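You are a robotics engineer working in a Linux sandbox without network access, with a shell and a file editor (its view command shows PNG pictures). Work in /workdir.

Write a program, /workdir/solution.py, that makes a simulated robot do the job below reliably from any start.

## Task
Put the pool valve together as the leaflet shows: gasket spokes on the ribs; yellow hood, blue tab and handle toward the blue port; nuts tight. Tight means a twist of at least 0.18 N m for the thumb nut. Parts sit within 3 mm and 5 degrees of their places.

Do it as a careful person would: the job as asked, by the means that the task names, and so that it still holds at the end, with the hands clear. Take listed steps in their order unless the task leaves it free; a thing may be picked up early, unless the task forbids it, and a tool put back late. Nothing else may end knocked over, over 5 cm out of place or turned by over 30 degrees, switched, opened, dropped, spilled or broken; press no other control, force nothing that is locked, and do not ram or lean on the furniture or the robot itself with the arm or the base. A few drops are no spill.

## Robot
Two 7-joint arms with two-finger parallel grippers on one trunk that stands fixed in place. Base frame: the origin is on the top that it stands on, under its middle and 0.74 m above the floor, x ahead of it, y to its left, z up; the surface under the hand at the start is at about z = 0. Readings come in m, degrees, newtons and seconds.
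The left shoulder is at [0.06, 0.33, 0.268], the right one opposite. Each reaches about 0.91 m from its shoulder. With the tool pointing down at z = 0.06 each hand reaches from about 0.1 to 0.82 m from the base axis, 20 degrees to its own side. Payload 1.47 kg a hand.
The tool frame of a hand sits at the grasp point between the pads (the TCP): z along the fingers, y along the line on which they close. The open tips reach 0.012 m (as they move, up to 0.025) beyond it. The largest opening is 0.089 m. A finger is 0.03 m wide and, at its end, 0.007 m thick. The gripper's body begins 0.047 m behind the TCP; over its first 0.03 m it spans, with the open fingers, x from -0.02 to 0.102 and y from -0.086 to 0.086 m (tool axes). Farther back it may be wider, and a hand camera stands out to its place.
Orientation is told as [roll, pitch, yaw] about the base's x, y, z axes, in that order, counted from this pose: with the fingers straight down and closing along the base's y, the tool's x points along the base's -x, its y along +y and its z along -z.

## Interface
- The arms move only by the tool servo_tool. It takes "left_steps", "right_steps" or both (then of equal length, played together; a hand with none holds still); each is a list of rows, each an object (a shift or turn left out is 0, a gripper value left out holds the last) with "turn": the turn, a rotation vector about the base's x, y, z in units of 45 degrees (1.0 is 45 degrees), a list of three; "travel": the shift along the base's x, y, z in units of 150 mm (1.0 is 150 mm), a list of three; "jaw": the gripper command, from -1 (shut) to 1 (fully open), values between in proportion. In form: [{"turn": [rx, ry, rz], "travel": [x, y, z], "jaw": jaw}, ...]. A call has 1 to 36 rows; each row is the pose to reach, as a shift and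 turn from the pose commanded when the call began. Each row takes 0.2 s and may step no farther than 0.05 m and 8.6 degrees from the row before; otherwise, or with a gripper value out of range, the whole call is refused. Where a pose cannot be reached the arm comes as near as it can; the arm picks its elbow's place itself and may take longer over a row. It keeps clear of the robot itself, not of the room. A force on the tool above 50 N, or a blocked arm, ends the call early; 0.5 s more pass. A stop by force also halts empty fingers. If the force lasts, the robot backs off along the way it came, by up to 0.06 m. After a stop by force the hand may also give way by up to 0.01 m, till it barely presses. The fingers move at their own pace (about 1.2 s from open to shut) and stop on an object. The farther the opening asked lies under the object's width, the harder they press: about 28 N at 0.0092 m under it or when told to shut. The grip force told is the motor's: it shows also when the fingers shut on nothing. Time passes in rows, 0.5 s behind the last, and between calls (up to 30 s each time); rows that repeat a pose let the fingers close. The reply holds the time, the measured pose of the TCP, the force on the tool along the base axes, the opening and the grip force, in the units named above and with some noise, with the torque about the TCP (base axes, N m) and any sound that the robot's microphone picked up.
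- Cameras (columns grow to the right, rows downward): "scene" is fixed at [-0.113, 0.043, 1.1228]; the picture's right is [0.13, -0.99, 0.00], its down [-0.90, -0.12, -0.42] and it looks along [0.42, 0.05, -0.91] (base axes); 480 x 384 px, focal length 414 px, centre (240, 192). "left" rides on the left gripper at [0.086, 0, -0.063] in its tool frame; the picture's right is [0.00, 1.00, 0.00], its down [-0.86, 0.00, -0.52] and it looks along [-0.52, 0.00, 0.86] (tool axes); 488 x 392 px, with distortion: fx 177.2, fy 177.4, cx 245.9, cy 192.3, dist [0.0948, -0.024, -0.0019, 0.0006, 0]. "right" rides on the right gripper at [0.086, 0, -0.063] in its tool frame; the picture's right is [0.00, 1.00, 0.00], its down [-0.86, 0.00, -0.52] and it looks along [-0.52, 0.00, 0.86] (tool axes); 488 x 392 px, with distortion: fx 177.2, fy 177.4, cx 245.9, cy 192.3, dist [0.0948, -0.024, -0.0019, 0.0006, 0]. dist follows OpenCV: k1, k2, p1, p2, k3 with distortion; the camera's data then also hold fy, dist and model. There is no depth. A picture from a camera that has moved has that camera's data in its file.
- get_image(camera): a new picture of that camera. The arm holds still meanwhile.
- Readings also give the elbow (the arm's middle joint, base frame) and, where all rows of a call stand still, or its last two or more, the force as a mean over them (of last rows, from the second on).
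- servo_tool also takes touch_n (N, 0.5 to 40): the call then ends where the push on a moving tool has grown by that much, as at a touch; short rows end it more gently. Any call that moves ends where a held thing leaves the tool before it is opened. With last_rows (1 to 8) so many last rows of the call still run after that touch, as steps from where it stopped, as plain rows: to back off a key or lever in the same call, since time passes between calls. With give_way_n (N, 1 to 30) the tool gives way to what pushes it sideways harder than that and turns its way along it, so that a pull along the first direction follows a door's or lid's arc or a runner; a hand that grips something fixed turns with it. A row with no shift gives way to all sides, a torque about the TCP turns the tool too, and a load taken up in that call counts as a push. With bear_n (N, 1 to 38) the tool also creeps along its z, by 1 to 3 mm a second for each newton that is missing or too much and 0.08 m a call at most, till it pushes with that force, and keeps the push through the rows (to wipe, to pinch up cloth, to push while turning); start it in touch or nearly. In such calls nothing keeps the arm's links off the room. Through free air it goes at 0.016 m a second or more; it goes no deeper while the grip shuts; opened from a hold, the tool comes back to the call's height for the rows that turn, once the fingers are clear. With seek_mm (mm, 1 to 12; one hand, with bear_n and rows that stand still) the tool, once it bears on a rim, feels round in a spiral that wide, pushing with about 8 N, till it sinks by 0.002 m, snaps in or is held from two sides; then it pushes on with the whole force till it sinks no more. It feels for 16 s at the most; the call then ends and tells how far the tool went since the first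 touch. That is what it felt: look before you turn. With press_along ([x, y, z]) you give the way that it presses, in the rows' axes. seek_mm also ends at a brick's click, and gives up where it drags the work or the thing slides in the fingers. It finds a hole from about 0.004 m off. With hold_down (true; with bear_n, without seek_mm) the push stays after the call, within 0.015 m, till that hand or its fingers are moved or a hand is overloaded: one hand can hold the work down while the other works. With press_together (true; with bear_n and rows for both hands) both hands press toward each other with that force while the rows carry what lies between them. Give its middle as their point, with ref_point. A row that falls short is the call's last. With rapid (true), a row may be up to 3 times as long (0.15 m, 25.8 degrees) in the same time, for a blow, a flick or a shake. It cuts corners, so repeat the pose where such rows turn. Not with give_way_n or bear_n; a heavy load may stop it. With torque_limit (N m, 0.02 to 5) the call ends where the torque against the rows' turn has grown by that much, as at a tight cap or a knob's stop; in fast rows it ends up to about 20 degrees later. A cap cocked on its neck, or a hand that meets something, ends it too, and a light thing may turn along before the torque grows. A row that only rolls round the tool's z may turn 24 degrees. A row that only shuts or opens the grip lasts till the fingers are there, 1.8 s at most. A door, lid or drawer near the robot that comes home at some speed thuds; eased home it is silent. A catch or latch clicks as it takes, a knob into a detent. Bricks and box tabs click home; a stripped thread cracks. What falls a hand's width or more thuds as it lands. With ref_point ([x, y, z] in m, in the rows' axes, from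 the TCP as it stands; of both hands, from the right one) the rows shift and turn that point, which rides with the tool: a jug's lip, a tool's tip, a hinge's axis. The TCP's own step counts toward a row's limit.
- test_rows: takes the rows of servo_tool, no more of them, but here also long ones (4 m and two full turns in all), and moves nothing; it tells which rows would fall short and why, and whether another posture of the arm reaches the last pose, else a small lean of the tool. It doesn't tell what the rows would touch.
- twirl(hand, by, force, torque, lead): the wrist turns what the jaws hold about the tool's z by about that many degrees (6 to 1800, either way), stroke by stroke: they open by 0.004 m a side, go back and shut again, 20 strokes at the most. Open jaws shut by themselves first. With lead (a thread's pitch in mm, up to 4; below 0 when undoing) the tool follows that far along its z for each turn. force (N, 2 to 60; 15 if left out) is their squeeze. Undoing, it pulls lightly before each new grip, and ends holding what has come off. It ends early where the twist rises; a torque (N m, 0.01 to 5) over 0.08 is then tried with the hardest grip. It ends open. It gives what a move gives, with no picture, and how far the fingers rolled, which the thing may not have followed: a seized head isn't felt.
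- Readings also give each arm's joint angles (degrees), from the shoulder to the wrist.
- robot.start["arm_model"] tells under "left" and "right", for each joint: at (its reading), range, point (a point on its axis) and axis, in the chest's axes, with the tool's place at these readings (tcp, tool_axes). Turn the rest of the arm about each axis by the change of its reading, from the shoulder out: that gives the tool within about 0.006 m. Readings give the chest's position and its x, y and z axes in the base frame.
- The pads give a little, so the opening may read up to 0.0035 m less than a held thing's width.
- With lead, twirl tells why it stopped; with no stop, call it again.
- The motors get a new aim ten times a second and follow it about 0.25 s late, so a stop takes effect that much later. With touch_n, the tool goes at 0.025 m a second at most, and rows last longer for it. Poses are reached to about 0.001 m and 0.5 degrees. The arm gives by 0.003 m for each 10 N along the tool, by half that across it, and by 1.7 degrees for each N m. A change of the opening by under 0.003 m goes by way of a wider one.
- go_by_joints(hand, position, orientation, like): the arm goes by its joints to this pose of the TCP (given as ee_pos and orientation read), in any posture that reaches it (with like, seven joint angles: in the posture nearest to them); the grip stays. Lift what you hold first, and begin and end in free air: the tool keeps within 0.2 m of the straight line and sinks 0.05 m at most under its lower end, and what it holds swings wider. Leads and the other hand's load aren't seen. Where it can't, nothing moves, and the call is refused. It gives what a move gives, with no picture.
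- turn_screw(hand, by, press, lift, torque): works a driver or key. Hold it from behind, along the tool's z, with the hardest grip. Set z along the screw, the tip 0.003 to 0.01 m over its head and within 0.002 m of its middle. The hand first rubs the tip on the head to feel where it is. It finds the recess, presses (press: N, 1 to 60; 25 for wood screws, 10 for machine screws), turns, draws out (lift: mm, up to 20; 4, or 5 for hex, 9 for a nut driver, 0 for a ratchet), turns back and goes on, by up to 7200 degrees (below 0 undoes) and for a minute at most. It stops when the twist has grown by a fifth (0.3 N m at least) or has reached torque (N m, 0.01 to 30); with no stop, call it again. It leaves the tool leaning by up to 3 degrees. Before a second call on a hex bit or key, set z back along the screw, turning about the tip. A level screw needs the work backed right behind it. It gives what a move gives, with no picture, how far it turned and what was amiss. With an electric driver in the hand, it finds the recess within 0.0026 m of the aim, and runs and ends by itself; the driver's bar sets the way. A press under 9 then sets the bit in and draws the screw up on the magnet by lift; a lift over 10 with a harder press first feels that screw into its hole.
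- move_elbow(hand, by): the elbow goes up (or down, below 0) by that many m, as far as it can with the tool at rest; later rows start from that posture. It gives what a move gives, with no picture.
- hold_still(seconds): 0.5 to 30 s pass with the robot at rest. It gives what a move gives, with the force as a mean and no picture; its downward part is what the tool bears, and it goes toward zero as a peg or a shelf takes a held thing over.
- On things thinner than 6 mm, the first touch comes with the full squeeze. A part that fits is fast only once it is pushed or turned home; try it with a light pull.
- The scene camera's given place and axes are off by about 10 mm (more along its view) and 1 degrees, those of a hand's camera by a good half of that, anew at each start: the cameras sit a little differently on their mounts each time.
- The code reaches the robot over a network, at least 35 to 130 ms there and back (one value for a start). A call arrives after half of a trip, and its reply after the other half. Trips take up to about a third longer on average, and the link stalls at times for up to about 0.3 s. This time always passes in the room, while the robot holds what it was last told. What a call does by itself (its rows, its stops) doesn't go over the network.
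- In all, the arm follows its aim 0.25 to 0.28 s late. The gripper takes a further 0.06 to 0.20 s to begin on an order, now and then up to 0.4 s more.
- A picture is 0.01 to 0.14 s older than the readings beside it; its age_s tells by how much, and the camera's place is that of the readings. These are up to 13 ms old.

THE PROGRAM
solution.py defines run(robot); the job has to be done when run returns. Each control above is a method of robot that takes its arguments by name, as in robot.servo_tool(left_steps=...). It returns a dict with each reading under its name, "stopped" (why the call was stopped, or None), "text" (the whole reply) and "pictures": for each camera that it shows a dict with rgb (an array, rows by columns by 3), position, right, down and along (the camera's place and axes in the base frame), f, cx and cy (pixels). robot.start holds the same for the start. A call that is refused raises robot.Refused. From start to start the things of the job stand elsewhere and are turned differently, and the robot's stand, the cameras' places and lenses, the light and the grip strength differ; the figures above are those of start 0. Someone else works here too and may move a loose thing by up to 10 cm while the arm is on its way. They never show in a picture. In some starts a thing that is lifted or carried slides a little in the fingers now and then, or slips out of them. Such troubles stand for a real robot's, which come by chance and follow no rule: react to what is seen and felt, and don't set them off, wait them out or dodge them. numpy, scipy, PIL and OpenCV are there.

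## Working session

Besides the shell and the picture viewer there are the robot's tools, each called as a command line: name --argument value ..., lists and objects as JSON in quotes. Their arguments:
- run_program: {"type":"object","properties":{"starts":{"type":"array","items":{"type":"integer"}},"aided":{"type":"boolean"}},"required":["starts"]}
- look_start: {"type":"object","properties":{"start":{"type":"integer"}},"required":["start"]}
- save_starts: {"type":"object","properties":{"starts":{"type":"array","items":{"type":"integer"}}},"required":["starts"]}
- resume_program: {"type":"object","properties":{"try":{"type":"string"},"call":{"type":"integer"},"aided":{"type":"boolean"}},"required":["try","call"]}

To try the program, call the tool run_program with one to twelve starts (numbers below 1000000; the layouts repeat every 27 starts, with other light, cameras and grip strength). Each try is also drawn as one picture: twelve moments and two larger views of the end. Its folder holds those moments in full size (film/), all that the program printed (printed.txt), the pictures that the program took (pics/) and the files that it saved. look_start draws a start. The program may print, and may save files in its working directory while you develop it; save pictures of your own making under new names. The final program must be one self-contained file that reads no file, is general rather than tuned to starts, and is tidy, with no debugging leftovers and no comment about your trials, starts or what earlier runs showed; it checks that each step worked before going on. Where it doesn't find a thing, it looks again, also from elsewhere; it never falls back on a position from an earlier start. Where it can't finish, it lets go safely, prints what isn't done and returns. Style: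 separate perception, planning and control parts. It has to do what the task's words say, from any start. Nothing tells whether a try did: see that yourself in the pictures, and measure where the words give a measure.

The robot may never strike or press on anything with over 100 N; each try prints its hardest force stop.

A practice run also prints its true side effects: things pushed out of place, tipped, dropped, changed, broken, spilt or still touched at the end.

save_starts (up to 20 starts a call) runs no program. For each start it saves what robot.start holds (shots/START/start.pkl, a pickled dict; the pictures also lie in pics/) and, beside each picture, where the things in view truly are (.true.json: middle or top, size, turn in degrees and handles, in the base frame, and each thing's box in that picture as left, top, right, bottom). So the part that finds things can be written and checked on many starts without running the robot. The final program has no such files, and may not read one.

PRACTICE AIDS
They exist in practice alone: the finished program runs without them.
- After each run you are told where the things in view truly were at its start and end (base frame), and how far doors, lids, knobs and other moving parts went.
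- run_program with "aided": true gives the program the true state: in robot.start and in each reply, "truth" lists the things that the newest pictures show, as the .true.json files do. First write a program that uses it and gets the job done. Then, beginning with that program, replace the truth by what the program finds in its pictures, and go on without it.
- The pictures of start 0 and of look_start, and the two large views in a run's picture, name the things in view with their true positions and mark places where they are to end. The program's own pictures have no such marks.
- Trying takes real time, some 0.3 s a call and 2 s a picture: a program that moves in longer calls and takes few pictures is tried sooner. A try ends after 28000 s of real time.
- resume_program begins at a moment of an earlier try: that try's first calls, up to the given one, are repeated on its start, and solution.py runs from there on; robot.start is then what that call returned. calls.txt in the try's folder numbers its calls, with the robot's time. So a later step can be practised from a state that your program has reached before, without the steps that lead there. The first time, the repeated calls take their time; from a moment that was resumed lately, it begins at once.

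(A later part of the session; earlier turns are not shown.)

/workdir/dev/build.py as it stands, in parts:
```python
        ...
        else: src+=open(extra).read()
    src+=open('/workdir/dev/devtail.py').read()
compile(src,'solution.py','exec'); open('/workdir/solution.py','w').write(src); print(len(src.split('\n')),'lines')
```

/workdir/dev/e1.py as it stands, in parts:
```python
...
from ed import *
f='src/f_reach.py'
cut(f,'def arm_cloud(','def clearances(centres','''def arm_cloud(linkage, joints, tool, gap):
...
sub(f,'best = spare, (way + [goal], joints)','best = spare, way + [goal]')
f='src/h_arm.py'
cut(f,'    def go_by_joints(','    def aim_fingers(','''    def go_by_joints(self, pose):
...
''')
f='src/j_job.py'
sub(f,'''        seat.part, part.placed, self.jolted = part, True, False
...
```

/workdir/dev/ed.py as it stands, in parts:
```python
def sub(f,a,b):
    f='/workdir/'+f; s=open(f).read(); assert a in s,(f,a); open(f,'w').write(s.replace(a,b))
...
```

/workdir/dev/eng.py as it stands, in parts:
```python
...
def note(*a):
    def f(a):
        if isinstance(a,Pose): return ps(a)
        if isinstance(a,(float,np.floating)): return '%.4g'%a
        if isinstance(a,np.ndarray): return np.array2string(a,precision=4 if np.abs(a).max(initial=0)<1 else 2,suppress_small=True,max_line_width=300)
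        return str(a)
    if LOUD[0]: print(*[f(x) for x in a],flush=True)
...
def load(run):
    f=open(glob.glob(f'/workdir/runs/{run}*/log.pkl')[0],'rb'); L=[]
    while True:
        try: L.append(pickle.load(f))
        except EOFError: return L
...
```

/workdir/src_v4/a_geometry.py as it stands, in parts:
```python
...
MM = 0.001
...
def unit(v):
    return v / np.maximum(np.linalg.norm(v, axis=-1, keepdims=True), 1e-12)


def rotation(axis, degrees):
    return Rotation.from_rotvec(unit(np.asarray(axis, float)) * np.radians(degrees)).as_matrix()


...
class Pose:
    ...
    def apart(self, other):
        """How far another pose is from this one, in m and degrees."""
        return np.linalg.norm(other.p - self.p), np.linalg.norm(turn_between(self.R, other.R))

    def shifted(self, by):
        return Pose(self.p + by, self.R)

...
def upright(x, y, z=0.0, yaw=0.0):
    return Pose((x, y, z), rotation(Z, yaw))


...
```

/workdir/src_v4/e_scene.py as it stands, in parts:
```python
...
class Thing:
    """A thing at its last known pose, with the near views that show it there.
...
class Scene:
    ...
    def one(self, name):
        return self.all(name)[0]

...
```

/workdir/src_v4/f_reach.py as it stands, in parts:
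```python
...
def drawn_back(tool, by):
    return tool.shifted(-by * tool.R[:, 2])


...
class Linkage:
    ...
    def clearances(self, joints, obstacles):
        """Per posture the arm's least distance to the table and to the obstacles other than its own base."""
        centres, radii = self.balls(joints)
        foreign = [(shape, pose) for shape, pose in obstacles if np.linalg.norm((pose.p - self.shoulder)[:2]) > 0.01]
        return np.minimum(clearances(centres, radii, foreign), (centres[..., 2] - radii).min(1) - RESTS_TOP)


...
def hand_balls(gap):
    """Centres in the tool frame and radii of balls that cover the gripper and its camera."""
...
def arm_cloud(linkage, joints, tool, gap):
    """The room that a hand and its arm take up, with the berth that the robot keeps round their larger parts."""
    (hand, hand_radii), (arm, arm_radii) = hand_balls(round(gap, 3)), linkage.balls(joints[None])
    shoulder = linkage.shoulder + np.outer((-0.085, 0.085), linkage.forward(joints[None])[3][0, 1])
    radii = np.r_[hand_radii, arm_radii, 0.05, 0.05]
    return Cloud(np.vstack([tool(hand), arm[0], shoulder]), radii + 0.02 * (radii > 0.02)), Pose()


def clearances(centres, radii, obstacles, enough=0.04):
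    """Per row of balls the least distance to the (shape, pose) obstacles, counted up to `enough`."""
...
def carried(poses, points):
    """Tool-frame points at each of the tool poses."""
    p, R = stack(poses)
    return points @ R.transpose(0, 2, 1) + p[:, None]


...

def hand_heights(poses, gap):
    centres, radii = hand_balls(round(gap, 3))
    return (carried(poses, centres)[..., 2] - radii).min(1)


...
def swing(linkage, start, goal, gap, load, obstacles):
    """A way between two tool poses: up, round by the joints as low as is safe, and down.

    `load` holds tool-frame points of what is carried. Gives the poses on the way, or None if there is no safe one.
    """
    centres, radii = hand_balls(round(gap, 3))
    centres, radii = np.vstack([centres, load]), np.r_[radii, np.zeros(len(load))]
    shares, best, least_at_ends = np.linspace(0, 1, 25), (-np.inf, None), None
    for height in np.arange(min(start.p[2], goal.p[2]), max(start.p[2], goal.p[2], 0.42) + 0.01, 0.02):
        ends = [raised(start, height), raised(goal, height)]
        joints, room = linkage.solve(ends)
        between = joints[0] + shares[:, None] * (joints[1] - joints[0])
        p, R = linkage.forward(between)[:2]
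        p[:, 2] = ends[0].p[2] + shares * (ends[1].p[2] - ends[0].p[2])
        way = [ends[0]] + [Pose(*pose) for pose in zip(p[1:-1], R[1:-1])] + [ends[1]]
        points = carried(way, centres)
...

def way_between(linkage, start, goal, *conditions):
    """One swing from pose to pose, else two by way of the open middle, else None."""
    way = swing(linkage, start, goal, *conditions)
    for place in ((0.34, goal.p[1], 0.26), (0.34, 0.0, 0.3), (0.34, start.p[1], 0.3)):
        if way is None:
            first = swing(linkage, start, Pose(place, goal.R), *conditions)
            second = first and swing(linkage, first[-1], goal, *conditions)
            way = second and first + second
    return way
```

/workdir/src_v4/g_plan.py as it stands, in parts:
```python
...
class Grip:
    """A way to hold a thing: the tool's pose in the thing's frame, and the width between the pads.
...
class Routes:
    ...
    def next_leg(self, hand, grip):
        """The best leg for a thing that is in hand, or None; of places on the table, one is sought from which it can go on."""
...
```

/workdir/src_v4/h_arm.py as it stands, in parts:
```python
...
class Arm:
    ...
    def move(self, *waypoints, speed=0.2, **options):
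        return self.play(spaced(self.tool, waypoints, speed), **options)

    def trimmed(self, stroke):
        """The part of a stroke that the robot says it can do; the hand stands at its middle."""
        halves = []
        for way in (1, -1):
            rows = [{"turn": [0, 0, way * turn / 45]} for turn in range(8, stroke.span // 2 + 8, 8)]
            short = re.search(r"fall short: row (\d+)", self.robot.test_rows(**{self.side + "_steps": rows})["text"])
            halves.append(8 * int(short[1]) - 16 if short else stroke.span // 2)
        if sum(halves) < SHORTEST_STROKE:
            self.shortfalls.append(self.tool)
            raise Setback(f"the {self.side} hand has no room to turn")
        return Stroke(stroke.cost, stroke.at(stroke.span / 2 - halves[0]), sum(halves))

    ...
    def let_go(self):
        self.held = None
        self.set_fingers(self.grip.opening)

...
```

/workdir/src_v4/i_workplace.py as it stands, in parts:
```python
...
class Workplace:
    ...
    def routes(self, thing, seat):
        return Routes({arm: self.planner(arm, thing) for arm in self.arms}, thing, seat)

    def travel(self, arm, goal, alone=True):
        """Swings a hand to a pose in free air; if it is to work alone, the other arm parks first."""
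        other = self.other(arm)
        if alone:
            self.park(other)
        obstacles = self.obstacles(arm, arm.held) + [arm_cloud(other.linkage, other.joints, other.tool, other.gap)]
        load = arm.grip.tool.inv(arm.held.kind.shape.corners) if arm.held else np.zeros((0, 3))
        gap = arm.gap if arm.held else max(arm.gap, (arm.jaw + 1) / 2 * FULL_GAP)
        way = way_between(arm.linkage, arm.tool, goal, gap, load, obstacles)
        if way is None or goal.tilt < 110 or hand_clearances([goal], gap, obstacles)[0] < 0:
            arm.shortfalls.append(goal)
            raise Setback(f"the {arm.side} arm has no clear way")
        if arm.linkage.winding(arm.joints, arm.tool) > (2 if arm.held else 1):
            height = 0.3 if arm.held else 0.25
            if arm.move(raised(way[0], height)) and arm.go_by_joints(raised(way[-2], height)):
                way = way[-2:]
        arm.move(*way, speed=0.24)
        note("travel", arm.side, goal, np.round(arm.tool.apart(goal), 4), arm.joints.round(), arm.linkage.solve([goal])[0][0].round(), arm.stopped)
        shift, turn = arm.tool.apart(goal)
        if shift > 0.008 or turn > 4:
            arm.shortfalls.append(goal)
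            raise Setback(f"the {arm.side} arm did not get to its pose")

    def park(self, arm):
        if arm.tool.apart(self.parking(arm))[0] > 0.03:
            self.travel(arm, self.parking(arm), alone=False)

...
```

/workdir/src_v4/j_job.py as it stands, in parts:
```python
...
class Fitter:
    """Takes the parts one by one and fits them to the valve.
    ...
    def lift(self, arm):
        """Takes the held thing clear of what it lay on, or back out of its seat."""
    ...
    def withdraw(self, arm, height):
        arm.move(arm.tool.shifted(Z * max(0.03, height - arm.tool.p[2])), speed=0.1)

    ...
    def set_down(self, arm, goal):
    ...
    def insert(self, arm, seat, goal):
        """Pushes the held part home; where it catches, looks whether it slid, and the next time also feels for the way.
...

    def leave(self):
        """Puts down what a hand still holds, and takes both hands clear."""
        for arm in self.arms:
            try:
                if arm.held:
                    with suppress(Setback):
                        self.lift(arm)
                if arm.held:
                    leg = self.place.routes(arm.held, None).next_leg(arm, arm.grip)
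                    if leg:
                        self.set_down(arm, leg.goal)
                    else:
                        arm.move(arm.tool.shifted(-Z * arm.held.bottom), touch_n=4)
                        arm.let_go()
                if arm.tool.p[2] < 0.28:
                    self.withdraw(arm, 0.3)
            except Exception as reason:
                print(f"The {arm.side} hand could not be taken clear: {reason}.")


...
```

```bash
cd /workdir; cp cand_v4.py solution.py; grep -v '^right\|^chest' runs/048_start263/printed.txt | cut -c1-600 | head -50; sed -n 1,425p src/g_plan.py
```

```text
START clock: 219.3
left_ee_pos: [0.2375, 0.2593, 0.044]
left_orientation: [0.0, -40.6, -90.0]
left_contact_force: [-0.5, 0.6, 0.5]
left_torque: [-0.02, 0.01, -0.01]
left_finger_gap: 0.0334
left_gripper_force: 28.2
left_joint angles: [19.3, -29.7, -45.7, 181.3, 27.9, 38.8, 45.8]
left_elbow: [-0.0362, 0.4054, 0.541]
left hand out of reach, approached as far as the arm can: row 1 (row 1: the arm would meet the robot's body; short by 0.007 m and 0.0 degrees)
left joints allow a turn about the tool's z of: [220.0, 0.0]
TEST left hand would fall short: row 1, 2, 3, 4, 5 (row 1: the arm would meet the robot's body; short by 0.008 m and 0.0 degrees; another posture of the arm reaches the last pose)
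UP clock: 220.2
left_ee_pos: [0.2375, 0.2593, 0.044]
left_orientation: [0.0, -40.6, -90.0]
left_contact_force: [-0.4, -0.3, -0.4]
left_torque: [0.0, -0.02, 0.0]
left_finger_gap: 0.0334
left_gripper_force: 28.5
left_joint angles: [19.3, -29.7, -45.7, 181.3, 27.9, 38.8, 45.8]
left_elbow: [-0.0362, 0.4054, 0.541]
left hand out of reach, approached as far as the arm can: row 1 (row 1: the arm would meet the robot's body; short by 0.008 m and 0.0 degrees)
left joints allow a turn about the tool's z of: [220.0, 0.0]
TEST x every row is in reach
TEST y every row is in reach
TEST -y left hand would fall short: row 1, 2, 3 (row 1: the arm would meet the robot's body; short by 0.006 m and 0.0 degrees; another posture of the arm reaches the last pose)
TEST -x left hand would fall short: row 1, 2, 3 (row 1: the arm would meet the robot's body; short by 0.006 m and 0.0 degrees; another posture of the arm reaches the last pose)
ELBOW 0.05 clock: 221.6
left_ee_pos: [0.2375, 0.2593, 0.044]
left_orientation: [0.0, -40.6, -90.0]
left_contact_force: [0.2, 0.7, -0.6]
left_torque: [0.0, 0.01, 0.0]
left_finger_gap: 0.0334
left_gripper_force: 27.9
left_joint angles: [19.3, -29.7, -45.7, 181.3, 27.9, 38.8, 45.8]
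left_elbow: [-0.0362, 0.4054, 0.541]
left hand out of reach, approached as far as the arm can: row 1
ELBOW -0.05 clock: 222.6
left_ee_pos: [0.2375, 0.2593, 0.044]
left_orientation: [0.0, -40.6, -90.0]
left_contact_force: [0.1, 0.1, -0.8]
left_torque: [0.01, 0.0, -0.01]
left_finger_gap: 0.0334
left_gripper_force: 27.7
left_joint angles: [19.3, -29.7, -45.7, 181.3, 27.9, 38.8, 45.8]
left_elbow: [-0.0362, 0.4054, 0.541]
left hand out of reach, approached as far as the arm can: row 1
UP clock: 223.4
left_ee_pos: [0.2375, 0.2593, 0.044]
left_orientation: [0.0, -40.6, -90.0]

# ======================================================================================
# Planning: how to hold each part, and where it goes
# ======================================================================================

HOVER = 0.07
THREAD_LENGTH, THREAD_PITCH = 0.0065, 0.001
SHORTEST_STROKE = 56
PIN_LODGED = 0.0165
AWKWARD = 7.0
STANCES = {"rotor": [rotation(X, 16)], "handle": [ON_SIDE, ON_SIDE.T, rotation(Y, -22)], "pin": [ON_SIDE, FLAT],
           "nut": [FLAT, ON_SIDE], "spring": [FLAT, ON_SIDE]}
AROUND = [(np.array([*polar(1, turn), 0]), np.array([*polar(1, turn + 90), 0])) for turn in range(0, 180, 10)]


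class Grip:
    """A way to hold a thing: the tool's pose in the thing's frame, and the width between the pads.

    It still holds if the fingers come to a stop up to `spare` short of that pose. A grip that is
    only planned asks for more `clearance` round the hand than one that has been taken.
    In a `makeshift` one the thing may turn, so it only serves to carry it to a better place.
    """

    def __init__(self, tool, point, width, opening, spare=0.0, cost=0.0, clearance=0.8 * MM, makeshift=False):
        self.tool, self.point, self.width, self.opening = tool, point, width, opening
        self.spare, self.cost, self.clearance, self.makeshift = spare, cost, clearance, makeshift


def pinches(point, closing, down, width, play, depth, leans=(0,), rise=15.0, cost=0.0):
    """Grips round a point (mm), with the camera on either side and the tool leaning about the closing line.

    The pads' lowest corner passes the point by `depth`; at the point their edge lies at most `rise` higher.
    """
    grips = []
    for y in (closing, -closing):
        for lean in leans:
            z = rotation(y, lean) @ down
            x, sine = np.cross(y, z), np.sin(np.radians(abs(lean)))
            along = min(15.0, rise / max(sine, 1e-6))
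            edge = np.add(point, (depth - along * sine) * down) + (15 - along) * np.sign(lean) * x
            place = edge * MM - tip_reach(width * MM) * z
            grips.append(Grip(Pose(place, np.c_[x, y, z]), np.multiply(point, MM), width * MM, (width + play) * MM,
                              max(2.5, 0.7 * min(depth, 8)) * MM, cost + abs(lean) / 30))
    return grips


def round_pinches(height, width, play, depth, leans, rise=15.0, cost=0.0):
    return [grip for _, closing in AROUND
            for grip in pinches((0, 0, height), closing, -Z, width, play, depth, leans, rise, cost)]


def slanted_pinches(height, width):
    """Grips that serve a short cylinder both when it stands and when it lies."""
    return [grip for out, closing in AROUND[::9] for side in (-1, 1) for end in (-1, 1)
            for grip in pinches((0, 0, height), closing, unit(side * out + end * Z), width, 14, 0.5, cost=2.0)]


def lying_pinches(height, width, leans, endwise=False):
    """Grips across a short cylinder that lies, or on its two ends, for places too tight for a slanted hand."""
    return [grip for out, closing in AROUND[::9] for side in (-1, 1)
            for grip in pinches((0, 0, height), Z if endwise else closing, side * out, width, 12, 8, leans, 4.5, 2.0)]


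def on_stem_flat(leans=(0,)):
    return pinches((0, 0, 79), Y, -Z, 7.6, 24, 9, leans)


def over_cheeks(down):
    """Grips on either end of the pin's head, which lean so that the pads pass over the cheeks of its cradle.

    The one next to the shank is the surer, but leaves no room to put the pin in.
    """
    return [grip for end, depth, way, cost in ((-16, 6.3, 1, 2.0), (-4.4, 4.8, -1, 0.0))
            for grip in pinches((0, 0, end), np.cross(Z, down), down, 16, 5, depth, (-18, 18), cost=cost)
            if way * grip.tool.R[2, 2] > 0]


def makeshift_grips(thing):
    """Grips from above in every direction, for a small thing that lies where its proper grips have no room."""
    shape, middle, grips = thing.kind.shape, thing.middle / MM, []
    points = thing.pose(np.vstack([shape.inner, shape.corners])) / MM - middle
    deepest = min(-points[:, 2].min() - 2, 7)
    for (out, closing), aside, depth in product(AROUND, (0, -5, 5, -10, 10, -20, 20), (deepest, -4)):
        between = points[np.abs(points @ out - aside) < 15]
        reached = between[between[:, 2] > -depth + 5 * (depth < 0)]
        if (abs(aside) + 2 < shape.radius / MM and len(reached) and np.ptp(reached @ out) > 11
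                and np.ptp(reached @ closing) > np.ptp(between @ closing) - 1.5):
            low, high = (between @ closing).min(), (between @ closing).max()
            centre = middle + aside * out + (low + high) / 2 * closing
            grips += pinches(centre, closing, -Z, high - low, 7, depth, (0,) if aside or depth < 0 else (0, -20, 20, -40, 40),
                             abs(depth), (high - low + abs(aside) - depth) / 20)
    return [Grip(thing.pose.inv @ grip.tool, thing.pose.inv(grip.point), grip.width, 0.004 * np.ceil(grip.opening / 0.004),
                 grip.spare, grip.cost, makeshift=True) for grip in grips]


@lru_cache(maxsize=None)
def grips_for(name, on_rest):
    """The grips for a kind of thing; `on_rest` tells that it lies on a wooden rest."""
    few, many = (0, -15, 15), (0, -15, 15, -28, 28)
    most = (*many, -7, 7, -40, 40)
    if name == "gasket":
        return [grip for turn in range(0, 360, 60) for grip in pinches(
            (*polar(30, turn), 4), np.array([*polar(1, turn + 90), 0]), -Z, 7.1, 7.5, 2.7, few)]
    if name == "rotor":
        return on_stem_flat(many) + round_pinches(50, 17.8, 20, 14, (0, -20, 20, -40, 40), cost=1.0) + [
            grip for turn in range(60, 301, 30) for grip in pinches(
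                (*polar(47, turn), 3), Z, np.array([*polar(-1, turn), 0]), 10, 20, 11, (0, -20, 20), cost=1.0)]
    if name == "washer":
        return round_pinches(3, 34, 12, 1.8, most, rise=1.8)
    if name == "spring":
        return round_pinches(12, 30, 16, 6, most, rise=5) + slanted_pinches(12, 30) + lying_pinches(12, 30, many)
    if name == "cover":
        return round_pinches(26, 52, 22, 13, many)
    if name == "nut":
        knob_down = [grip for _, closing in AROUND[::9] for grip in pinches((0, 0, 11.5), closing, Z, 25.2, 14, 4.3, (-45, 45), 4.3)]
        return (round_pinches(11.5, 25.2, 16, 7, most, rise=5) + slanted_pinches(11.5, 25.2) + knob_down
                + lying_pinches(11.5, 25.2, many) + lying_pinches(8.5, 17, many, endwise=True))
    if name == "handle":
        return [grip for x, cost in ((-4, 0), (32, 0.6)) for grip in pinches((x, 0, 12), Y, -Z, 25.2, 17, 8, many, cost=cost)] + [
            grip for x, z, slope, width, cost in ((33, 12, 0, 22.8, 0), (95, 16.7, 10.5, 17, 0.6)) for side in (-Y, Y)
            for grip in pinches((x, 0, z), rotation(Y, -slope) @ Z, side, width, 18, 8, many, cost=cost)] + [
            grip for side in (-Y, Y) for grip in pinches((63.7, 0, -17.5), X, side, 19.7, 14, 7, cost=2.5)] + [
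            grip for x in (-4, 32, 85) for grip in pinches((x, 0, 12), Y, Z, 25.2, 17, 7, (0, -30, 30, -45, 45), 7, 1.0)]
    in_cradle = [grip for down in (X, Y, -X, -Y) for grip in over_cheeks(down)]
    if on_rest:
        return in_cradle
    lying = [grip for down in (X, Y, -X, -Y) for grip in pinches((0, 0, -16), np.cross(Z, down), down, 16, 12, 6)]
    return in_cradle + lying + round_pinches(-3, 16, 12, 11.2, (0, -35, 55), rise=11.2, cost=2.0)


class Seat:
    """Where a part belongs on the valve, and the way along which it gets there from `run` m before.

    The hand brings it to within `short` m of there, and something else does the rest.
    """

    def __init__(self, name, pose, run, way=-Z, short=0.0):
        self.kind, self.pose, self.way, self.back = KINDS[name], pose, way, -way * (run - short)
        self.part, self.turns = None, 0
        self.goals = [pose.shifted(-way * short) @ upright(0, 0, 0, turn) for turn in range(0, 360, self.kind.period or 15)]

    def miss(self, pose):
        """By how many m and degrees a part at this pose is off the seat; a small part's play counts less."""
        local = self.pose.inv @ pose
        twist = abs(wrap(local.yaw, self.kind.period)) if self.kind.period else 0.0
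        if self.kind.shape.small:
            return np.linalg.norm(local.p * (0.6, 0.6, 1.2)), 0.6 * local.tilt
        return np.linalg.norm(local.p), np.hypot(local.tilt, twist)

    def fits(self, pose, most_shift=0.004, most_turn=4.0):
        shift, turn = self.miss(pose)
        return shift < most_shift and turn < most_turn

    def engages(self, pose):
        """Whether a part at this pose is somewhere on its way in."""
        off = pose.p - self.goals[0].p
        leeway = 0.016 if self.kind.name == "pin" else 0.008
        return np.linalg.norm(np.cross(off, self.way)) < leeway and (self.back - off) @ self.way < 0

    def lacking(self, pose):
        """How far a part at this pose has yet to go along its way in."""
        return (self.pose.p - pose.p) @ self.way

    def part_way(self):
        """Poses of the pin when it is left somewhere on its way in; the farther out it is, the more it may sag."""
        return [self.pose.shifted(-out * MM * self.way).turned(rotation(np.cross(self.way, Z), sag), self.pose.p)
                for out in range(0, 28, 3) for sag in range(3, 4 + out + out // 4, 8)]

    def lodges(self, pin):
        """Whether the pin is so far in that a push may get it home."""
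        return self.engages(pin.pose) and self.lacking(pin.pose) < PIN_LODGED and pin.doubts < 2

    def bears(self, nut):
        """Whether a nut stands on this stud; from above its two ends are hard to tell apart."""
        return np.linalg.norm((nut.middle - self.pose.p)[:2]) < 0.008 and abs(nut.pose.R[2, 2]) > 0.9 and nut.doubts < 2


def seats_on(body):
    """The leaflet's steps in their order; x of the body points to its blue port."""
    def at(height, place=(0, 0)):
        return body @ Pose(np.array([place[0], place[1], height]) * MM)

    return [Seat("gasket", at(50), 0.044), Seat("rotor", at(60), 0.036), Seat("washer", at(78.3), 0.079, short=0.002),
            Seat("spring", at(84.3), 0.073), Seat("cover", at(85), 0.071),
            *[Seat("nut", at(93, stud), 0.02, short=THREAD_LENGTH) for stud in STUDS], Seat("handle", at(127), 0.03),
            Seat("pin", at(139.4, (0, -12.2)) @ Pose(R=rotation(X, -90)), 0.038, way=body.R @ Y)]


def pushers(seat):
    """The two tool poses in which the side of the shut fingers lies against the head of the seated pin."""
    behind_head = seat.pose((0, 0, PIN.corners[:, 2].min() - 0.0148))
    return [Pose(behind_head + (tip_reach(0) - 0.005) * Z, np.c_[level, np.cross(-Z, level), -Z]) for level in (seat.way, -seat.way)]


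class Stroke:
    """A sweep of the hand round a stud: from a pose, clockwise by `span` degrees."""

    def __init__(self, cost, start, span):
        self.cost, self.start, self.span = cost, start, span

    def at(self, degrees):
        """The tool's pose so far along; it sinks with the thread."""
        return self.start.turned(rotation(Z, -degrees)).shifted(THREAD_PITCH * (self.span / 2 - degrees) / 360 * Z)

    def progress(self, tool):
        return wrap(self.start.yaw - tool.yaw - self.span / 2) + self.span / 2


class Planner:
    """Rates one arm's poses among the obstacles; a cost is infinite where something cannot be done.

    `shortfalls` lists the poses that the arm has failed to reach.
    """

    def __init__(self, linkage, obstacles, table, shortfalls):
        self.linkage, self.obstacles, self.table, self.shortfalls = linkage, obstacles, table, shortfalls

    def risks(self, tools):
        """Per tool pose a cost for being near the other arm's base, or like a pose that was not reached; twice rules it out."""
        p, R = stack(tools)
        from_base = carried(tools, np.array([-0.15 * Z, CAMERA.p]))[..., :2] - self.linkage.shoulder[:2] * (1, -1)
        cost = 2 * ramp(np.linalg.norm(from_base, axis=2) + (0, 0.04), 0.24, 0.16).max(1)
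        failures = sum((ramp(np.linalg.norm(p - pose.p, axis=1), 0.1, 0.03) * ramp((R * pose.R).sum((1, 2)), 1.5, 2.9)
                        for pose in self.shortfalls), np.zeros(len(p)))
        return np.where(failures < 1.8, cost + 3 * failures, np.inf)

    def costs(self, tools, gap, backs, least=0.8 * MM):
        """Per tool pose the cost of being there and of backing away from it by its vector."""
        tools, backs = np.array(tools), np.broadcast_to(backs, (len(tools), 3))
        line = [[tool.shifted(share * back) for tool, back in zip(tools, backs)] for share in (0, 0.2, 0.5, 1)]
        free = np.min([hand_clearances(poses, gap, self.obstacles) for poses in line], axis=0)
        lean = np.array([180 - tool.tilt for tool in tools])
        costs = np.where((free > least) & (hand_heights(tools, gap) > 0.5 * MM) & (lean < 65),
                         ramp(free, least + 0.007, least) + lean / 40, np.inf)
        fine = np.flatnonzero(np.isfinite(costs))
        if len(fine):
            ends = [poses[i] for poses in (line[0], line[-1]) for i in fine]
            costs[fine] += (strains(self.linkage, ends, self.obstacles) + self.risks(ends)).reshape(2, -1).max(0)
        return costs

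    def pick_costs(self, thing, grips):
        """Per grip the cost of taking a thing with it; one that is like two that missed is ruled out."""
        costs = np.array([grip.cost for grip in grips])
        for opening in {grip.opening for grip in grips}:
            group = [i for i, grip in enumerate(grips) if grip.opening == opening]
            tools = [thing.pose @ grips[i].tool for i in group]
            costs[group] += self.costs(tools, opening, [-HOVER * tool.R[:, 2] for tool in tools])
            points = carried(tools, hand_balls(round(opening, 3))[0])
            from_rests = np.where(points[..., 2] < RESTS_TOP, self.table.from_rests(points), np.inf)
            costs[group] += ramp(from_rests, 0.012, 0.002).sum(1) / 8 + 6 * thing.elusive * ramp(from_rests.min(1), 0.007, 0.0)
            p, R = stack(tools)
            failures = sum(ramp(np.abs(R[:, :, 1] @ miss.R[:, 1]), 0.75, 1) * ramp(R[:, :, 2] @ miss.R[:, 2], 0.9, 1)
                           * ramp(np.linalg.norm(p - miss.p, axis=1), 0.025, 0.005) for miss in thing.misses)
            costs[group] += np.where(failures < 1.6, 1.5 * failures, np.inf)
        return costs

    def best_placing(self, grip, goals, back):
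        """The cost and the best of the goals for a thing that is held with this grip."""
        costs = self.costs([goal @ grip.tool for goal in goals], grip.opening, back, grip.clearance)
        return costs.min(), goals[costs.argmin()]

    def best_stroke(self, seat, gap):
        """A long and easy stroke round a nut's stud; near an arm's base only a leaning hand has one."""
        strokes, spans = [], np.arange(SHORTEST_STROKE, 320, 8)
        for lean in (0, -10, 10, -20, 20):
            tools = [facing(seat.pose((0, 0, (30 + abs(lean) / 10) * MM)), -turn, lean) for turn in range(0, 360, 8)]
            costs = self.costs(tools, gap, HOVER * Z) + 2 * self.risks(tools) + 2 * bool(lean)
            joints = self.linkage.solve(tools)[0]
            costs[(np.abs(joints[:, 6]) > 158) | (np.abs(joints - np.roll(joints, 1, 0)).max(1) > 25)] = np.inf
            for first, tool in enumerate(tools):
                totals = (np.cumsum(np.roll(costs, -first))[spans // 8] * 8 + 1000) / spans
                strokes.append(Stroke(totals.min(), tool, int(spans[totals.argmin()])))
        return cheapest(strokes)

    def free_spots(self, kind, near, shunned, count=3):
        """Places on the bare table where a thing may be set down, roomy ones near a point and far from some others first."""
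        spots = table_grid(WORK_AREA, 0.03).reshape(-1, 3)
        reach = np.linalg.norm((spots - self.linkage.shoulder)[:, :2], axis=1)
        spots = spots[(reach > 0.25) & (reach < 0.55) & (self.table.inside(spots) > 0.12) & (spots[:, 0] > 0.15)]
        room = np.minimum(self.table.from_clutter(spots), clearances(spots[:, None] + 0.005 * Z, 0.0, self.obstacles, 0.2))
        room -= kind.shape.radius
        aversion = sum(ramp(np.linalg.norm(spots - place, axis=1), 0.1, 0.0) for place in shunned)
        order = np.argsort(np.linalg.norm(spots - near, axis=1) + ramp(room, 0.06, 0.0) + aversion)
        return spots[order][room[order] > 0.005][:count]

    def best_look(self, poses, gap=FULL_GAP):
        """The first of the poses that is easy to reach, else the easiest, else None."""
        costs = self.costs(poses, gap, 0.02 * Z, least=0.012) - [(180 - pose.tilt) / 40 for pose in poses]
        return poses[(np.maximum(costs, 0.6) + 0.01 * np.arange(len(poses))).argmin()] if np.isfinite(costs.min()) else None


def grips_agree(first, second):
    """Whether two hands can hold a thing at once with these grips, and each can come and go."""
    if not 70 < angle_between(first.tool.R[:, 2], second.tool.R[:, 2]) < 130:
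        return False
    for staying, moving in ((first, second), (second, first)):
        centres, radii = hand_balls(round(staying.width + 0.006, 3))
        line = [drawn_back(moving.tool, by) for by in (0, 0.015, 0.04)]
        if hand_clearances(line, moving.opening, [(Cloud(centres, radii), staying.tool)]).min() < 0.005:
            return False
    return True


def best_meeting(giver, taker, given, taken, thing):
    """The cost and the pose of a thing at which two hands, leaning evenly, can both hold it."""
    level = Rotation.align_vectors([-Z], [unit(given.R[:, 2] + taken.R[:, 2])])[0].as_matrix()
    across, apart = level @ (taken.R[:, 2] - given.R[:, 2]), giver.linkage.shoulder - taker.linkage.shoulder
    square_on = np.degrees(np.arctan2(apart[1], apart[0]) - np.arctan2(across[1], across[0]))
    poses = [Pose((x, y, z), rotation(Z, square_on + turn) @ level) for x in (0.3, 0.38, 0.46) for y in (-0.12, 0, 0.12)
             for z in (0.13, 0.21) for turn in (0, -25, 25)]
    costs = np.array([np.linalg.norm(pose.p - thing.middle) + 4 * pose.p[2] for pose in poses])
    for planner, holds in ((giver, given), (taker, taken)):
        tools = [pose @ holds for pose in poses]
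        costs += planner.costs(tools, 0.045, [-HOVER * tool.R[:, 2] for tool in tools], least=0.025)
    costs[clearances(carried(poses, thing.kind.shape.corners), 0.0, giver.obstacles) < 0.02] = np.inf
    return costs.min(), poses[costs.argmin()]


class Leg:
    """Where a held thing goes next: onto its seat, into the other hand with the grip `taken`, or onto the table."""

    def __init__(self, cost, goal=None, seat=None, taken=None):
        self.cost, self.goal, self.seat, self.taken = cost, goal, seat, taken


def cheapest(legs):
    return min(legs, key=lambda leg: leg.cost, default=Leg(np.inf))


class Routes:
    """The ways for a thing to go, best first: straight to its seat, through the other hand, or by the table.

    `planners` has a planner for each of the two hands. Without a seat the thing is only put aside,
    and one whose hold is in doubt goes by the table if it can.
    """

    def __init__(self, planners, thing, seat):
        self.planners, self.thing, self.seat, self.dead_ends = planners, thing, seat, []
        self.grips = grips_for(thing.kind.name, thing.on_rest)
        self.onward = [self.to_seat, self.to_other_hand] if seat else []
        aside = [partial(self.to_table, stance) for stance in STANCES.get(thing.kind.name, [FLAT])]
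        self.ways = aside + self.onward if thing.doubts > 1 else self.onward + aside

    def to_seat(self, hand, grip):
        return Leg(*self.planners[hand].best_placing(grip, self.seat.goals, self.seat.back), seat=self.seat)

    def to_other_hand(self, hand, grip):
        other = next(other for other in self.planners if other is not hand)
        offers = sorted(((taken.cost + self.to_seat(other, taken).cost, taken) for taken in self.grips
                         if grips_agree(grip, taken)), key=by_score)
        legs = []
        for onward, taken in offers[:3]:
            cost, meeting = best_meeting(self.planners[hand], self.planners[other], grip.tool, taken.tool, self.thing)
            legs.append(Leg(cost + onward, meeting, taken=taken))
        return cheapest(legs)

    def to_table(self, stance, hand, grip):
        kind, planner = self.thing.kind, self.planners[hand]
        spins = [stance @ rotation(Z, spin) for spin in range(0, 360, 360 if kind.period else 10)]
        spin = min(spins, key=lambda R: (R @ grip.tool.R)[2, 2])
        rests = [resting(kind.shape, rotation(Z, yaw) @ spin) for yaw in range(0, 360, 30)]
        goals = [rest.shifted(spot) for spot in planner.free_spots(kind, self.thing.middle, self.dead_ends) for rest in rests]
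        if not goals:
            return Leg(np.inf)
        drop = max(0.0, MM - hand_heights([goals[0] @ grip.tool], grip.opening)[0])
        cost, goal = planner.best_placing(grip, [goal.shifted(drop * Z) for goal in goals], HOVER * Z)
        return Leg(cost + drop / 0.005 if drop < 0.008 else np.inf, goal)

    def to_table_unturned(self, hand, grip):
        return self.to_table(self.thing.pose.R, hand, grip)

    def next_leg(self, hand, grip):
        """The best leg for a thing that is in hand, or None; of places on the table, one is sought from which it can go on."""
        tried = []
        for _ in range(5):
            legs = (way(hand, grip) for way in ([] if grip.makeshift else self.ways) + [self.to_table_unturned])
            leg = next((leg for leg in legs if np.isfinite(leg.cost)), None)
            if leg is None:
                break
            if leg.seat or leg.taken or not self.seat or self.leads_on(leg.goal):
                return leg
            tried.append(leg)
            self.dead_ends.append(leg.goal.p)
        return tried[0] if tried else None

    def leads_on(self, pose):
        """Whether the thing, set down at a pose, could go from there to its seat without a further stop on the table."""
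        routes = Routes(self.planners, Thing(self.thing.kind, pose), self.seat)
        return routes.best_among([pick for pick in routes.picks(routes.grips)[:25] if pick[0] < AWKWARD], routes.onward) is not None

    def picks(self, grips):
        """(cost, hand, grip) of the ways to take the thing up, cheapest first; a hand that is near is preferred."""
        return sorted(((cost + np.linalg.norm(self.thing.middle - hand.tool.p) / 2, hand, grip)
                       for hand, planner in self.planners.items()
                       for cost, grip in zip(planner.pick_costs(self.thing, grips), grips) if np.isfinite(cost)), key=by_score)

    def best_pick(self):
        """The hand and the grip with which the best way begins, or None.

        For a small thing that is not on its rest, a longer way beats an awkward grip.
        """
        proper, small = self.picks(self.grips), self.thing.kind.shape.small
        limit = AWKWARD - 3 * self.thing.elusive if small and not self.thing.on_rest else np.inf
        easy = [pick for pick in proper if pick[0] < limit]
        best = self.best_among(easy, self.ways)
        if best is None and small:
            awkward = proper[len(easy):]
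            in_handle = self.seat and self.seat.kind.name == "pin" and self.seat.engages(self.thing.pose)
            makeshift = [pick for pick in self.picks([] if in_handle else makeshift_grips(self.thing))
                         if not awkward or pick[0] < awkward[0][0]]
            best = self.best_among(makeshift, [self.to_table_unturned]) or self.best_among(awkward, self.ways)
        return best

    def best_among(self, picks, ways):
        for way in ways:
            least, best = np.inf, None
            for cost, hand, grip in picks[:80]:
                if cost + 0.3 < least and (best is None or way != self.to_other_hand or cost < picks[0][0] + 0.7):
                    total = cost + way(hand, grip).cost
                    if total < least:
                        least, best = total, (hand, grip)
            if best:
                note("choose", self.thing.kind.name, self.thing.pose, getattr(way, "__name__", "table"), least, best[0].side, self.thing.pose @ best[1].tool)
                return best
        return None
```

```bash
cd /workdir; python3 -c "
import pickle,glob
s=pickle.load(open(sorted(glob.glob('shots/*/start.pkl'))[0],'rb'))
m=s['arm_model']['left']
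for k in m: print(k,m[k])
"; grep -n "OWN_COLUMN\|OTHER_COLUMN" src/*.py; ls runs/047_start263/film
```

```text
at [9.27, 11.08, 21.28, 83.68, -4.0, 85.99, -149.55]
range [[-175.0, 175.0], [-116.0, 118.0], [-175.0, 175.0], [-3.0, 181.0], [-175.0, 175.0], [-95.0, 178.0], [-175.0, 175.0]]
point [[0.06, 0.33, 0.0], [0.06, 0.33, 0.0], [0.1155, 0.3209, 0.2876], [0.1599, 0.2944, 0.2782], [0.4617, 0.1231, 0.3314], [0.4617, 0.1231, 0.3314], [0.5272, 0.0845, 0.2344]]
axis [[0.0, 0.0, -1.0], [0.1611, 0.9869, 0.0], [-0.1896, 0.031, -0.9814], [0.5016, 0.8623, -0.0697], [-0.8598, 0.5058, 0.0698], [0.507, 0.8619, -0.0001], [0.0, 0.0002, 1.0]]
slides [False, False, False, False, False, False, False]
tcp [0.5272, 0.0845, 0.0846]
tool_axes [[-1.0, 0.0003, 0.0], [0.0003, 1.0, -0.0002], [0.0, -0.0002, -1.0]]
src/b_models.py:74:OWN_COLUMN = Shape(barrel(80, (60, 320), "white"))
src/b_models.py:75:OTHER_COLUMN = Shape(barrel(100, (120, 560), "white"))
src/i_workplace.py:34:        return self.scene.solids(*without) + self.scene.walls + [(OWN_COLUMN, own), (OTHER_COLUMN, other)]
00_0s.png
01_19s.png
02_33s.png
03_52s.png
04_71s.png
05_101s.png
06_122s.png
07_138s.png
08_163s.png
09_196s.png
10_219s.png
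11_252s.png
```

```bash
cd /workdir; cat dev/ed.py | head -20; cat > /tmp/patch5.py <<'EOF'
import sys; sys.path.insert(0, '/workdir/dev')
from ed import sub
sub('src/f_reach.py', '''def hand_heights(poses, gap):''', '''def loaded_hand(gap, load):
    """Centres and radii of balls that cover the gripper and the tool-frame points of what it carries."""
    centres, radii = hand_balls(round(gap, 3))
    return np.vstack([centres, load]), np.r_[radii, np.zeros(len(load))]


def hand_heights(poses, gap):''')
sub('src/f_reach.py', '''    """A way between two tool poses: up, round by the joints as low as is safe, and down.

    `load` holds tool-frame points of what is carried. Gives the poses on the way, or None if there is no safe one.
    """
    centres, radii = hand_balls(round(gap, 3))
    centres, radii = np.vstack([centres, load]), np.r_[radii, np.zeros(len(load))]
''', '''    """The poses of a way between two tool poses: up, round by the joints as low as is safe, and down; else None."""
    centres, radii = loaded_hand(gap, load)
''')
sub('src/f_reach.py', '''def way_between(''', '''def ways_out(linkage, tool, gap, load, obstacles):
    """Short clear shifts for a hand that is stuck: back along its fingers, else upward and away from its own base."""
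    centres, radii = loaded_hand(gap, load)
    outward = unit((drawn_back(tool, 0.15).p - linkage.shoulder) * (1, 1, 0))
    slants = [unit(rotation(Z, turn) @ outward + rise * Z) for rise in (1, 0.2) for turn in range(0, 360, 45)]
    for way in [-tool.R[:, 2]] + sorted(slants, key=lambda slant: -slant @ (outward + Z)):
        line = [tool.shifted(far * way) for far in np.linspace(0, 0.06, 7)]
        free = clearances(carried(line, centres), radii, obstacles)
        if free.min() > min(free[0], 0.006) - MM:
            yield line[-1].p - tool.p


def way_between(''')
sub('src/h_arm.py', '''    def trimmed(self, stroke):''', '''    def can_shift(self, shift):
        """Whether the robot says that the tool can go so far in a straight line."""
        rows = [{"travel": (share * shift / 0.15).tolist()} for share in np.linspace(0.125, 1, 8)]
        return "fall short" not in self.robot.test_rows(**{self.side + "_steps": rows})["text"]

    def trimmed(self, stroke):''')
sub('src/i_workplace.py', '''    def travel(self, arm, goal, alone=True):
        """Swings a hand to a pose in free air; if it is to work alone, the other arm parks first."""
        other = self.other(arm)
        if alone:
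            self.park(other)
        obstacles = self.obstacles(arm, arm.held) + [arm_cloud(other.linkage, other.joints, other.tool, other.gap)]
        load = arm.grip.tool.inv(arm.held.kind.shape.corners) if arm.held else np.zeros((0, 3))
        gap = arm.gap if arm.held else max(arm.gap, (arm.jaw + 1) / 2 * FULL_GAP)
        way = way_between(arm.linkage, arm.tool, goal, gap, load, obstacles)
''', '''    def conditions(self, arm):
        """For a move in free air: the fingers' opening, the tool-frame points of the load, and the obstacles."""
        other = self.other(arm)
        obstacles = self.obstacles(arm, arm.held) + [arm_cloud(other.linkage, other.joints, other.tool, other.gap)]
        load = arm.grip.tool.inv(arm.held.kind.shape.corners) if arm.held else np.zeros((0, 3))
        gap = arm.gap if arm.held else max(arm.gap, (arm.jaw + 1) / 2 * FULL_GAP)
        return gap, load, obstacles

    def back_out(self, arm):
        """Takes a stuck hand a short way in a direction that the robot allows; False if it allows none."""
        shift = next(filter(arm.can_shift, ways_out(arm.linkage, arm.tool, *self.conditions(arm))), None)
        note("back out", arm.side, shift)
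        return shift is not None and arm.move(arm.tool.shifted(shift), touch_n=6)

    def travel(self, arm, goal, alone=True):
        """Swings a hand to a pose in free air; if it is to work alone, the other arm parks first."""
        if alone:
            self.park(self.other(arm))
        start, (gap, load, obstacles) = arm.tool, self.conditions(arm)
        way = way_between(arm.linkage, start, goal, gap, load, obstacles)
''')
sub('src/i_workplace.py', '''        if shift > 0.008 or turn > 4:
            arm.shortfalls.append(goal)
''', '''        if shift > 0.008 or turn > 4:
            stuck = arm.tool.apart(start)[0] < min(0.02, shift / 3)
            if not (stuck and self.back_out(arm)):
                arm.shortfalls.append(goal)
''')
sub('src/j_job.py', '''    def leave(self):
        """Puts down what a hand still holds, and takes both hands clear."""
        for arm in self.arms:
            try:
                if arm.held:
                    with suppress(Setback):
                        self.lift(arm)
                if arm.held:
                    leg = self.place.routes(arm.held, None).next_leg(arm, arm.grip)
                    if leg:
                        self.set_down(arm, leg.goal)
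                    else:
                        arm.move(arm.tool.shifted(-Z * arm.held.bottom), touch_n=4)
                        arm.let_go()
                if arm.tool.p[2] < 0.28:
                    self.withdraw(arm, 0.3)
''', '''    def put_away(self, arm):
        """Sets the held thing down on a free spot of the table, or failing that straight below the hand."""
        with suppress(Setback, self.robot.Refused):
            self.lift(arm)
            leg = self.place.routes(arm.held, None).next_leg(arm, arm.grip)
            if leg:
                self.set_down(arm, leg.goal)
        if arm.held:
            with suppress(Setback):
                arm.move(arm.tool.shifted(-Z * arm.held.bottom), touch_n=4)
            arm.let_go()

    def leave(self):
        """Puts down what a hand still holds, and takes both hands clear."""
        for arm in self.arms:
            try:
                if arm.held:
                    self.put_away(arm)
                if arm.tool.p[2] < 0.28:
                    self.withdraw(arm, 0.3)
                if arm.tool.p[2] < 0.2 and self.place.back_out(arm):
                    self.withdraw(arm, 0.3)
''')
EOF
python3 /tmp/patch5.py; cat dev/build.py; sed -n 1,75p src/e_scene.py; ls dev
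```

```text
def sub(f,a,b):
    f='/workdir/'+f; s=open(f).read(); assert a in s,(f,a); open(f,'w').write(s.replace(a,b))
def cut(f,a,b,new):
    f='/workdir/'+f; s=open(f).read(); i=s.index(a); j=s.index(b,i) if b else len(s); open(f,'w').write(s[:i]+new+s[j:])
import glob,sys,re
src=''.join(open(f).read()+'\n' for f in sorted(glob.glob('/workdir/src/[a-z]_*.py')))
if 'final' in sys.argv:
    import ast
    lines=src.split('\n'); drop=set()
    for n in ast.walk(ast.parse(src)):
        if isinstance(n,ast.Expr) and isinstance(n.value,ast.Call) and getattr(n.value.func,'id','')=='note': drop|=set(range(n.lineno-1,n.end_lineno))
    src='\n'.join(l for i,l in enumerate(lines) if i not in drop).rstrip()+'\n'
else:
    for extra in sys.argv[1:]:
        if extra.startswith('resume='):
            run,call=extra[7:].split(':'); src+='RESUME=%r\n'%glob.glob(f'/workdir/runs/{run}*/state_{call}.pkl')[0]
        elif extra=='noscrew': src+='SKIP_SCREW=True\n'
        elif extra.startswith('cap='): src+='CAP=%s\n'%extra[4:]
        elif extra.startswith('stop='): src+='STOP_AT=%s\n'%extra[5:]
        else: src+=open(extra).read()
    src+=open('/workdir/dev/devtail.py').read()
compile(src,'solution.py','exec'); open('/workdir/solution.py','w').write(src); print(len(src.split('\n')),'lines')

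# ======================================================================================
# Perception: what is where
# ======================================================================================

STOCK = {"leaflet": 1, "body": 1, "cover": 1, "rotor": 1, "gasket": 1, "handle": 1, "nut": 4, "washer": 1, "spring": 1, "pin": 1}
LOOK_ALIKES = (("leaflet",), ("body",), ("cover",), ("rotor",), ("gasket",), ("handle",), ("nut",), ("washer", "spring", "pin"))
LARGE_PARTS = ("gasket", "rotor", "cover", "handle")
PLAIN, FAINT, FAINTEST = 0.36, 0.3, 0.21
VALVE_FLOORS = (0.058, 0.068, 0.085)


class Thing:
    """A thing at its last known pose, with the near views that show it there.

    `misses` lists the tool poses at which the fingers failed to take it, `doubts` counts the signs
    that it is not held as supposed, and `returns` how often it was put down again for that.
    """

    def __init__(self, kind, pose):
        self.kind, self.pose, self.views, self.misses = kind, kind.canonical(pose), [], []
        self.placed, self.astray, self.doubts, self.returns = False, False, 0, 0

    @property
    def corners(self):
        return self.pose(self.kind.shape.corners)

    @property
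    def middle(self):
        return self.pose(self.kind.shape.middle)

    @property
    def bottom(self):
        return self.corners[:, 2].min()

    @property
    def on_rest(self):
        return bool(self.bottom > 0.005 and self.middle[2] < RESTS_TOP)

    @property
    def elusive(self):
        """Whether it is a small thing on the table that the fingers have missed."""
        return bool(self.misses) and self.kind.shape.small and self.bottom < 0.005


class Scene:
    """The things found so far, each where it was last seen."""

    def __init__(self, shoulders):
        self.fixtures = [(POLE, Pose())] + [(ARM_BASE, upright(*shoulder[:2])) for shoulder in shoulders]
        self.things, self.mistakes, self.walls, self.table = [], [], [], None

    def all(self, name):
        return [thing for thing in self.things if thing.kind.name == name]

    def one(self, name):
        return self.all(name)[0]

    def missing(self, names=STOCK):
        return [name for name in names if len(self.all(name)) < STOCK[name]]

    def loose(self, name=None):
        return [thing for thing in self.things if not thing.placed and thing.kind.name not in ("body", "leaflet")
                and name in (None, thing.kind.name)]

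    def riders(self, thing):
        """The small loose things that lie on top of a large one."""
        def rides(other):
            around = other.middle + other.kind.shape.radius * np.c_[PROBES[::10], np.zeros(50)] * 0.7
            below = np.vstack([around - depth * Z for depth in (0.004, 0.008, 0.012, 0.016)])
            higher = thing.pose.inv(other.middle)[2] > 0.002 and thing.pose.tilt < 45
            return higher and thing.kind.shape.distance(thing.pose.inv(below)).min() < 0

        return [other for other in self.loose() if other.kind.shape.small and not thing.kind.shape.small and rides(other)]

bodies.json
build.py
devtail.py
e1.py
e2.py
e3.py
e4.py
e5.py
e6.py
ed.py
eng.py
guardb.pkl
kin.py
m2.pkl
mont.py
old
probe1.py
probe2.py
replay.py
show.sh
state204.py
t1.py
t10.py
t100.py
t101.py
t102.py
t103.py
t104.py
t105.py
t106.py
t107.py
t108.py
t11.py
t110.py
t111.py
t112.py
t113.py
t114.py
t115.py
t12.py
t120.py
t121.py
t122.py
t123.py
t124.py
t125.py
t126.py
t127.py
t13.py
t14.py
t15.py
t16.py
t17.py
t18.py
t19.py
t2.py
t20.py
t21.py
t22.py
t23.py
t24.py
t25.py
t26.py
t27.py
t28.py
t29.py
t3.py
t30.py
t31.py
t32.py
t33.py
t34.py
t35.py
t36.py
t37.py
t38.py
t4.py
t40.py
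t41.py
t42.py
t43.py
t44.py
t45.py
t46.py
t47.py
t48.py
t49.py
t5.py
t50.py
t51.py
t52.py
t53.py
t54.py
t55.py
t56.py
t57.py
t58.py
t59.py
t6.py
t60.py
t61.py
t62.py
t63.py
t64.py
t7.py
t70.py
t71.py
t72.py
t73.py
t74.py
t75.py
t76.py
t77.py
t78.py
t79.py
t8.py
t80.py
t81.py
t82.py
t83.py
t84.py
t85.py
t86.py
t87.py
t88.py
t89.py
t9.py
t90.py
t91.py
t92.py
t93.py
t94.py
t95.py
t96.py
t97.py
unused.py
x1.py
x_drop.py
x_far.py
x_faults.py
x_guard.py
x_many.py
x_pin.py
x_stand.py
xlib.py
```

```bash
cd /workdir; cat > dev/x_stuck.py <<'EOF'

def note(*a):
    print("NOTE", *a)


def run(robot):
    import pickle, glob
    first = pickle.load(open(sorted(glob.glob('/workdir/shots/*/start.pkl'))[0], 'rb'))
    if "arm_model" not in robot.start:
        robot.start["arm_model"] = first["arm_model"]
    f = Fitter(robot)
    body = Thing(KINDS["body"], upright(0.34, 0.2, 0, -90)); f.scene.things.append(body)
    f.scene.things.append(Thing(KINDS["cover"], upright(0.211, 0.037, 0, 65)))
    w = Thing(KINDS["washer"], upright(0.237, 0.252, 0.015, 125)); f.scene.things.append(w)
    arm = f.arms[0]; arm.jaw = -1.0
    arm.held, arm.grip = w, Grip(w.pose.inv @ arm.tool, np.array([0, 0, 0.003]), 0.034, 0.046, clearance=-MM)
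    goal = upright(0.34, 0.2, 0.183, 125) @ arm.grip.tool
    for k in range(5):
        try:
            f.lift(arm)
            print("lifted", arm.tool, arm.joints)
            f.place.travel(arm, goal)
            print("ARRIVED", arm.tool, arm.joints)
            break
        except Setback as s:
            print("Setback", s, arm.tool, arm.joints, arm.stopped)
EOF
python3 dev/build.py final; cp solution.py cand_v5.py; cat dev/x_stuck.py >> solution.py; grep -n "def upright" -A4 src/a_geometry.py
```

```text
2502 lines
91:def upright(x, y, z=0.0, yaw=0.0):
92-    return Pose((x, y, z), rotation(Z, yaw))
93-
94-
95-class Solid:
```

resume_program --try "047_start263" --call 122

```text
start 263: the program ran to its end; ended at 233 s after 6 calls; force stops 1, the hardest at 50 N; side effects: valve washer is still touched; picture: runs/049_start263/film.png
truly, at the start (base frame, m): spoked gasket middle [0.444, 0.313, 0.004], turned -89.0 degrees; valve rotor middle [0.227, 0.399, 0.052], turned -169.0 degrees; thrust washer middle [0.238, 0.253, 0.003], turned 125.0 degrees; valve spring middle [0.464, 0.43, 0.012], turned -68.0 degrees; valve cover middle [0.211, 0.037, 0.021], turned 65.0 degrees; valve handle middle [0.643, -0.171, 0.013], turned 123.0 degrees; handle pin middle [0.512, -0.093, 0.018], turned -111.0 degrees; thumb nut middle [0.413, -0.082, 0.009], turned 63.0 degrees; thumb nut middle [0.399, -0.307, 0.009], turned 147.0 degrees; thumb nut middle [0.274, -0.161, 0.009], turned -128.0 degrees; thumb nut middle [0.13, -0.221, 0.009], turned -55.0 degrees; pin holder middle [0.512, -0.093, 0.009], turned -111.0 degrees; handle rest middle [0.48, 0.026, 0.017], turned -90.0 degrees; leaflet middle [0.634, 0.227, 0.133], turned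 -88.0 degrees; gasket rest middle [0.34, 0.41, 0.006], turned -90.0 degrees
truly, at the end (base frame, m): valve rotor middle [0.34, 0.201, 0.097], turned -90.0 degrees; thrust washer middle [0.34, 0.202, 0.186], turned -110.0 degrees; valve spring middle [0.464, 0.43, 0.012], turned -68.0 degrees; valve cover middle [0.211, 0.037, 0.021], turned 65.0 degrees; valve handle middle [0.643, -0.171, 0.013], turned 123.0 degrees; handle pin middle [0.512, -0.093, 0.018], turned -111.0 degrees; thumb nut middle [0.413, -0.082, 0.009], turned 63.0 degrees; thumb nut middle [0.399, -0.307, 0.009], turned 147.0 degrees; thumb nut middle [0.274, -0.161, 0.009], turned -128.0 degrees; thumb nut middle [0.13, -0.221, 0.009], turned -55.0 degrees; gasket rest middle [0.34, 0.41, 0.006], turned -90.0 degrees; handle rest middle [0.48, 0.026, 0.017], turned -90.0 degrees; leaflet middle [0.634, 0.227, 0.133], turned -88.0 degrees; pin holder middle [0.512, -0.093, 0.009], turned -111.0 degrees; rotor rest middle [0.34, 0.56, 0.011], turned -90.0 degrees
lifted <<run_path>.Pose object at 0x7f2bb9273410> [ 19.3 -29.7 -45.7 181.3  27.9  38.8  45.8]
Setback the left arm did not get to its pose <<run_path>.Pose object at 0x7f2bb92735f0> [  1.2 -41.8 -37.5 176.1  11.1  60.3  48.1] None
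lifted <<run_path>.Pose object at 0x7f2bb92735f0> [  1.2 -41.8 -37.5 176.1  11.1  60.3  48.1]
ARRIVED <<run_path>.Pose object at 0x7f2bb9273950> [ 62.5 -37.8  -8.6 158.8 -50.   69.3 -65.9]
```

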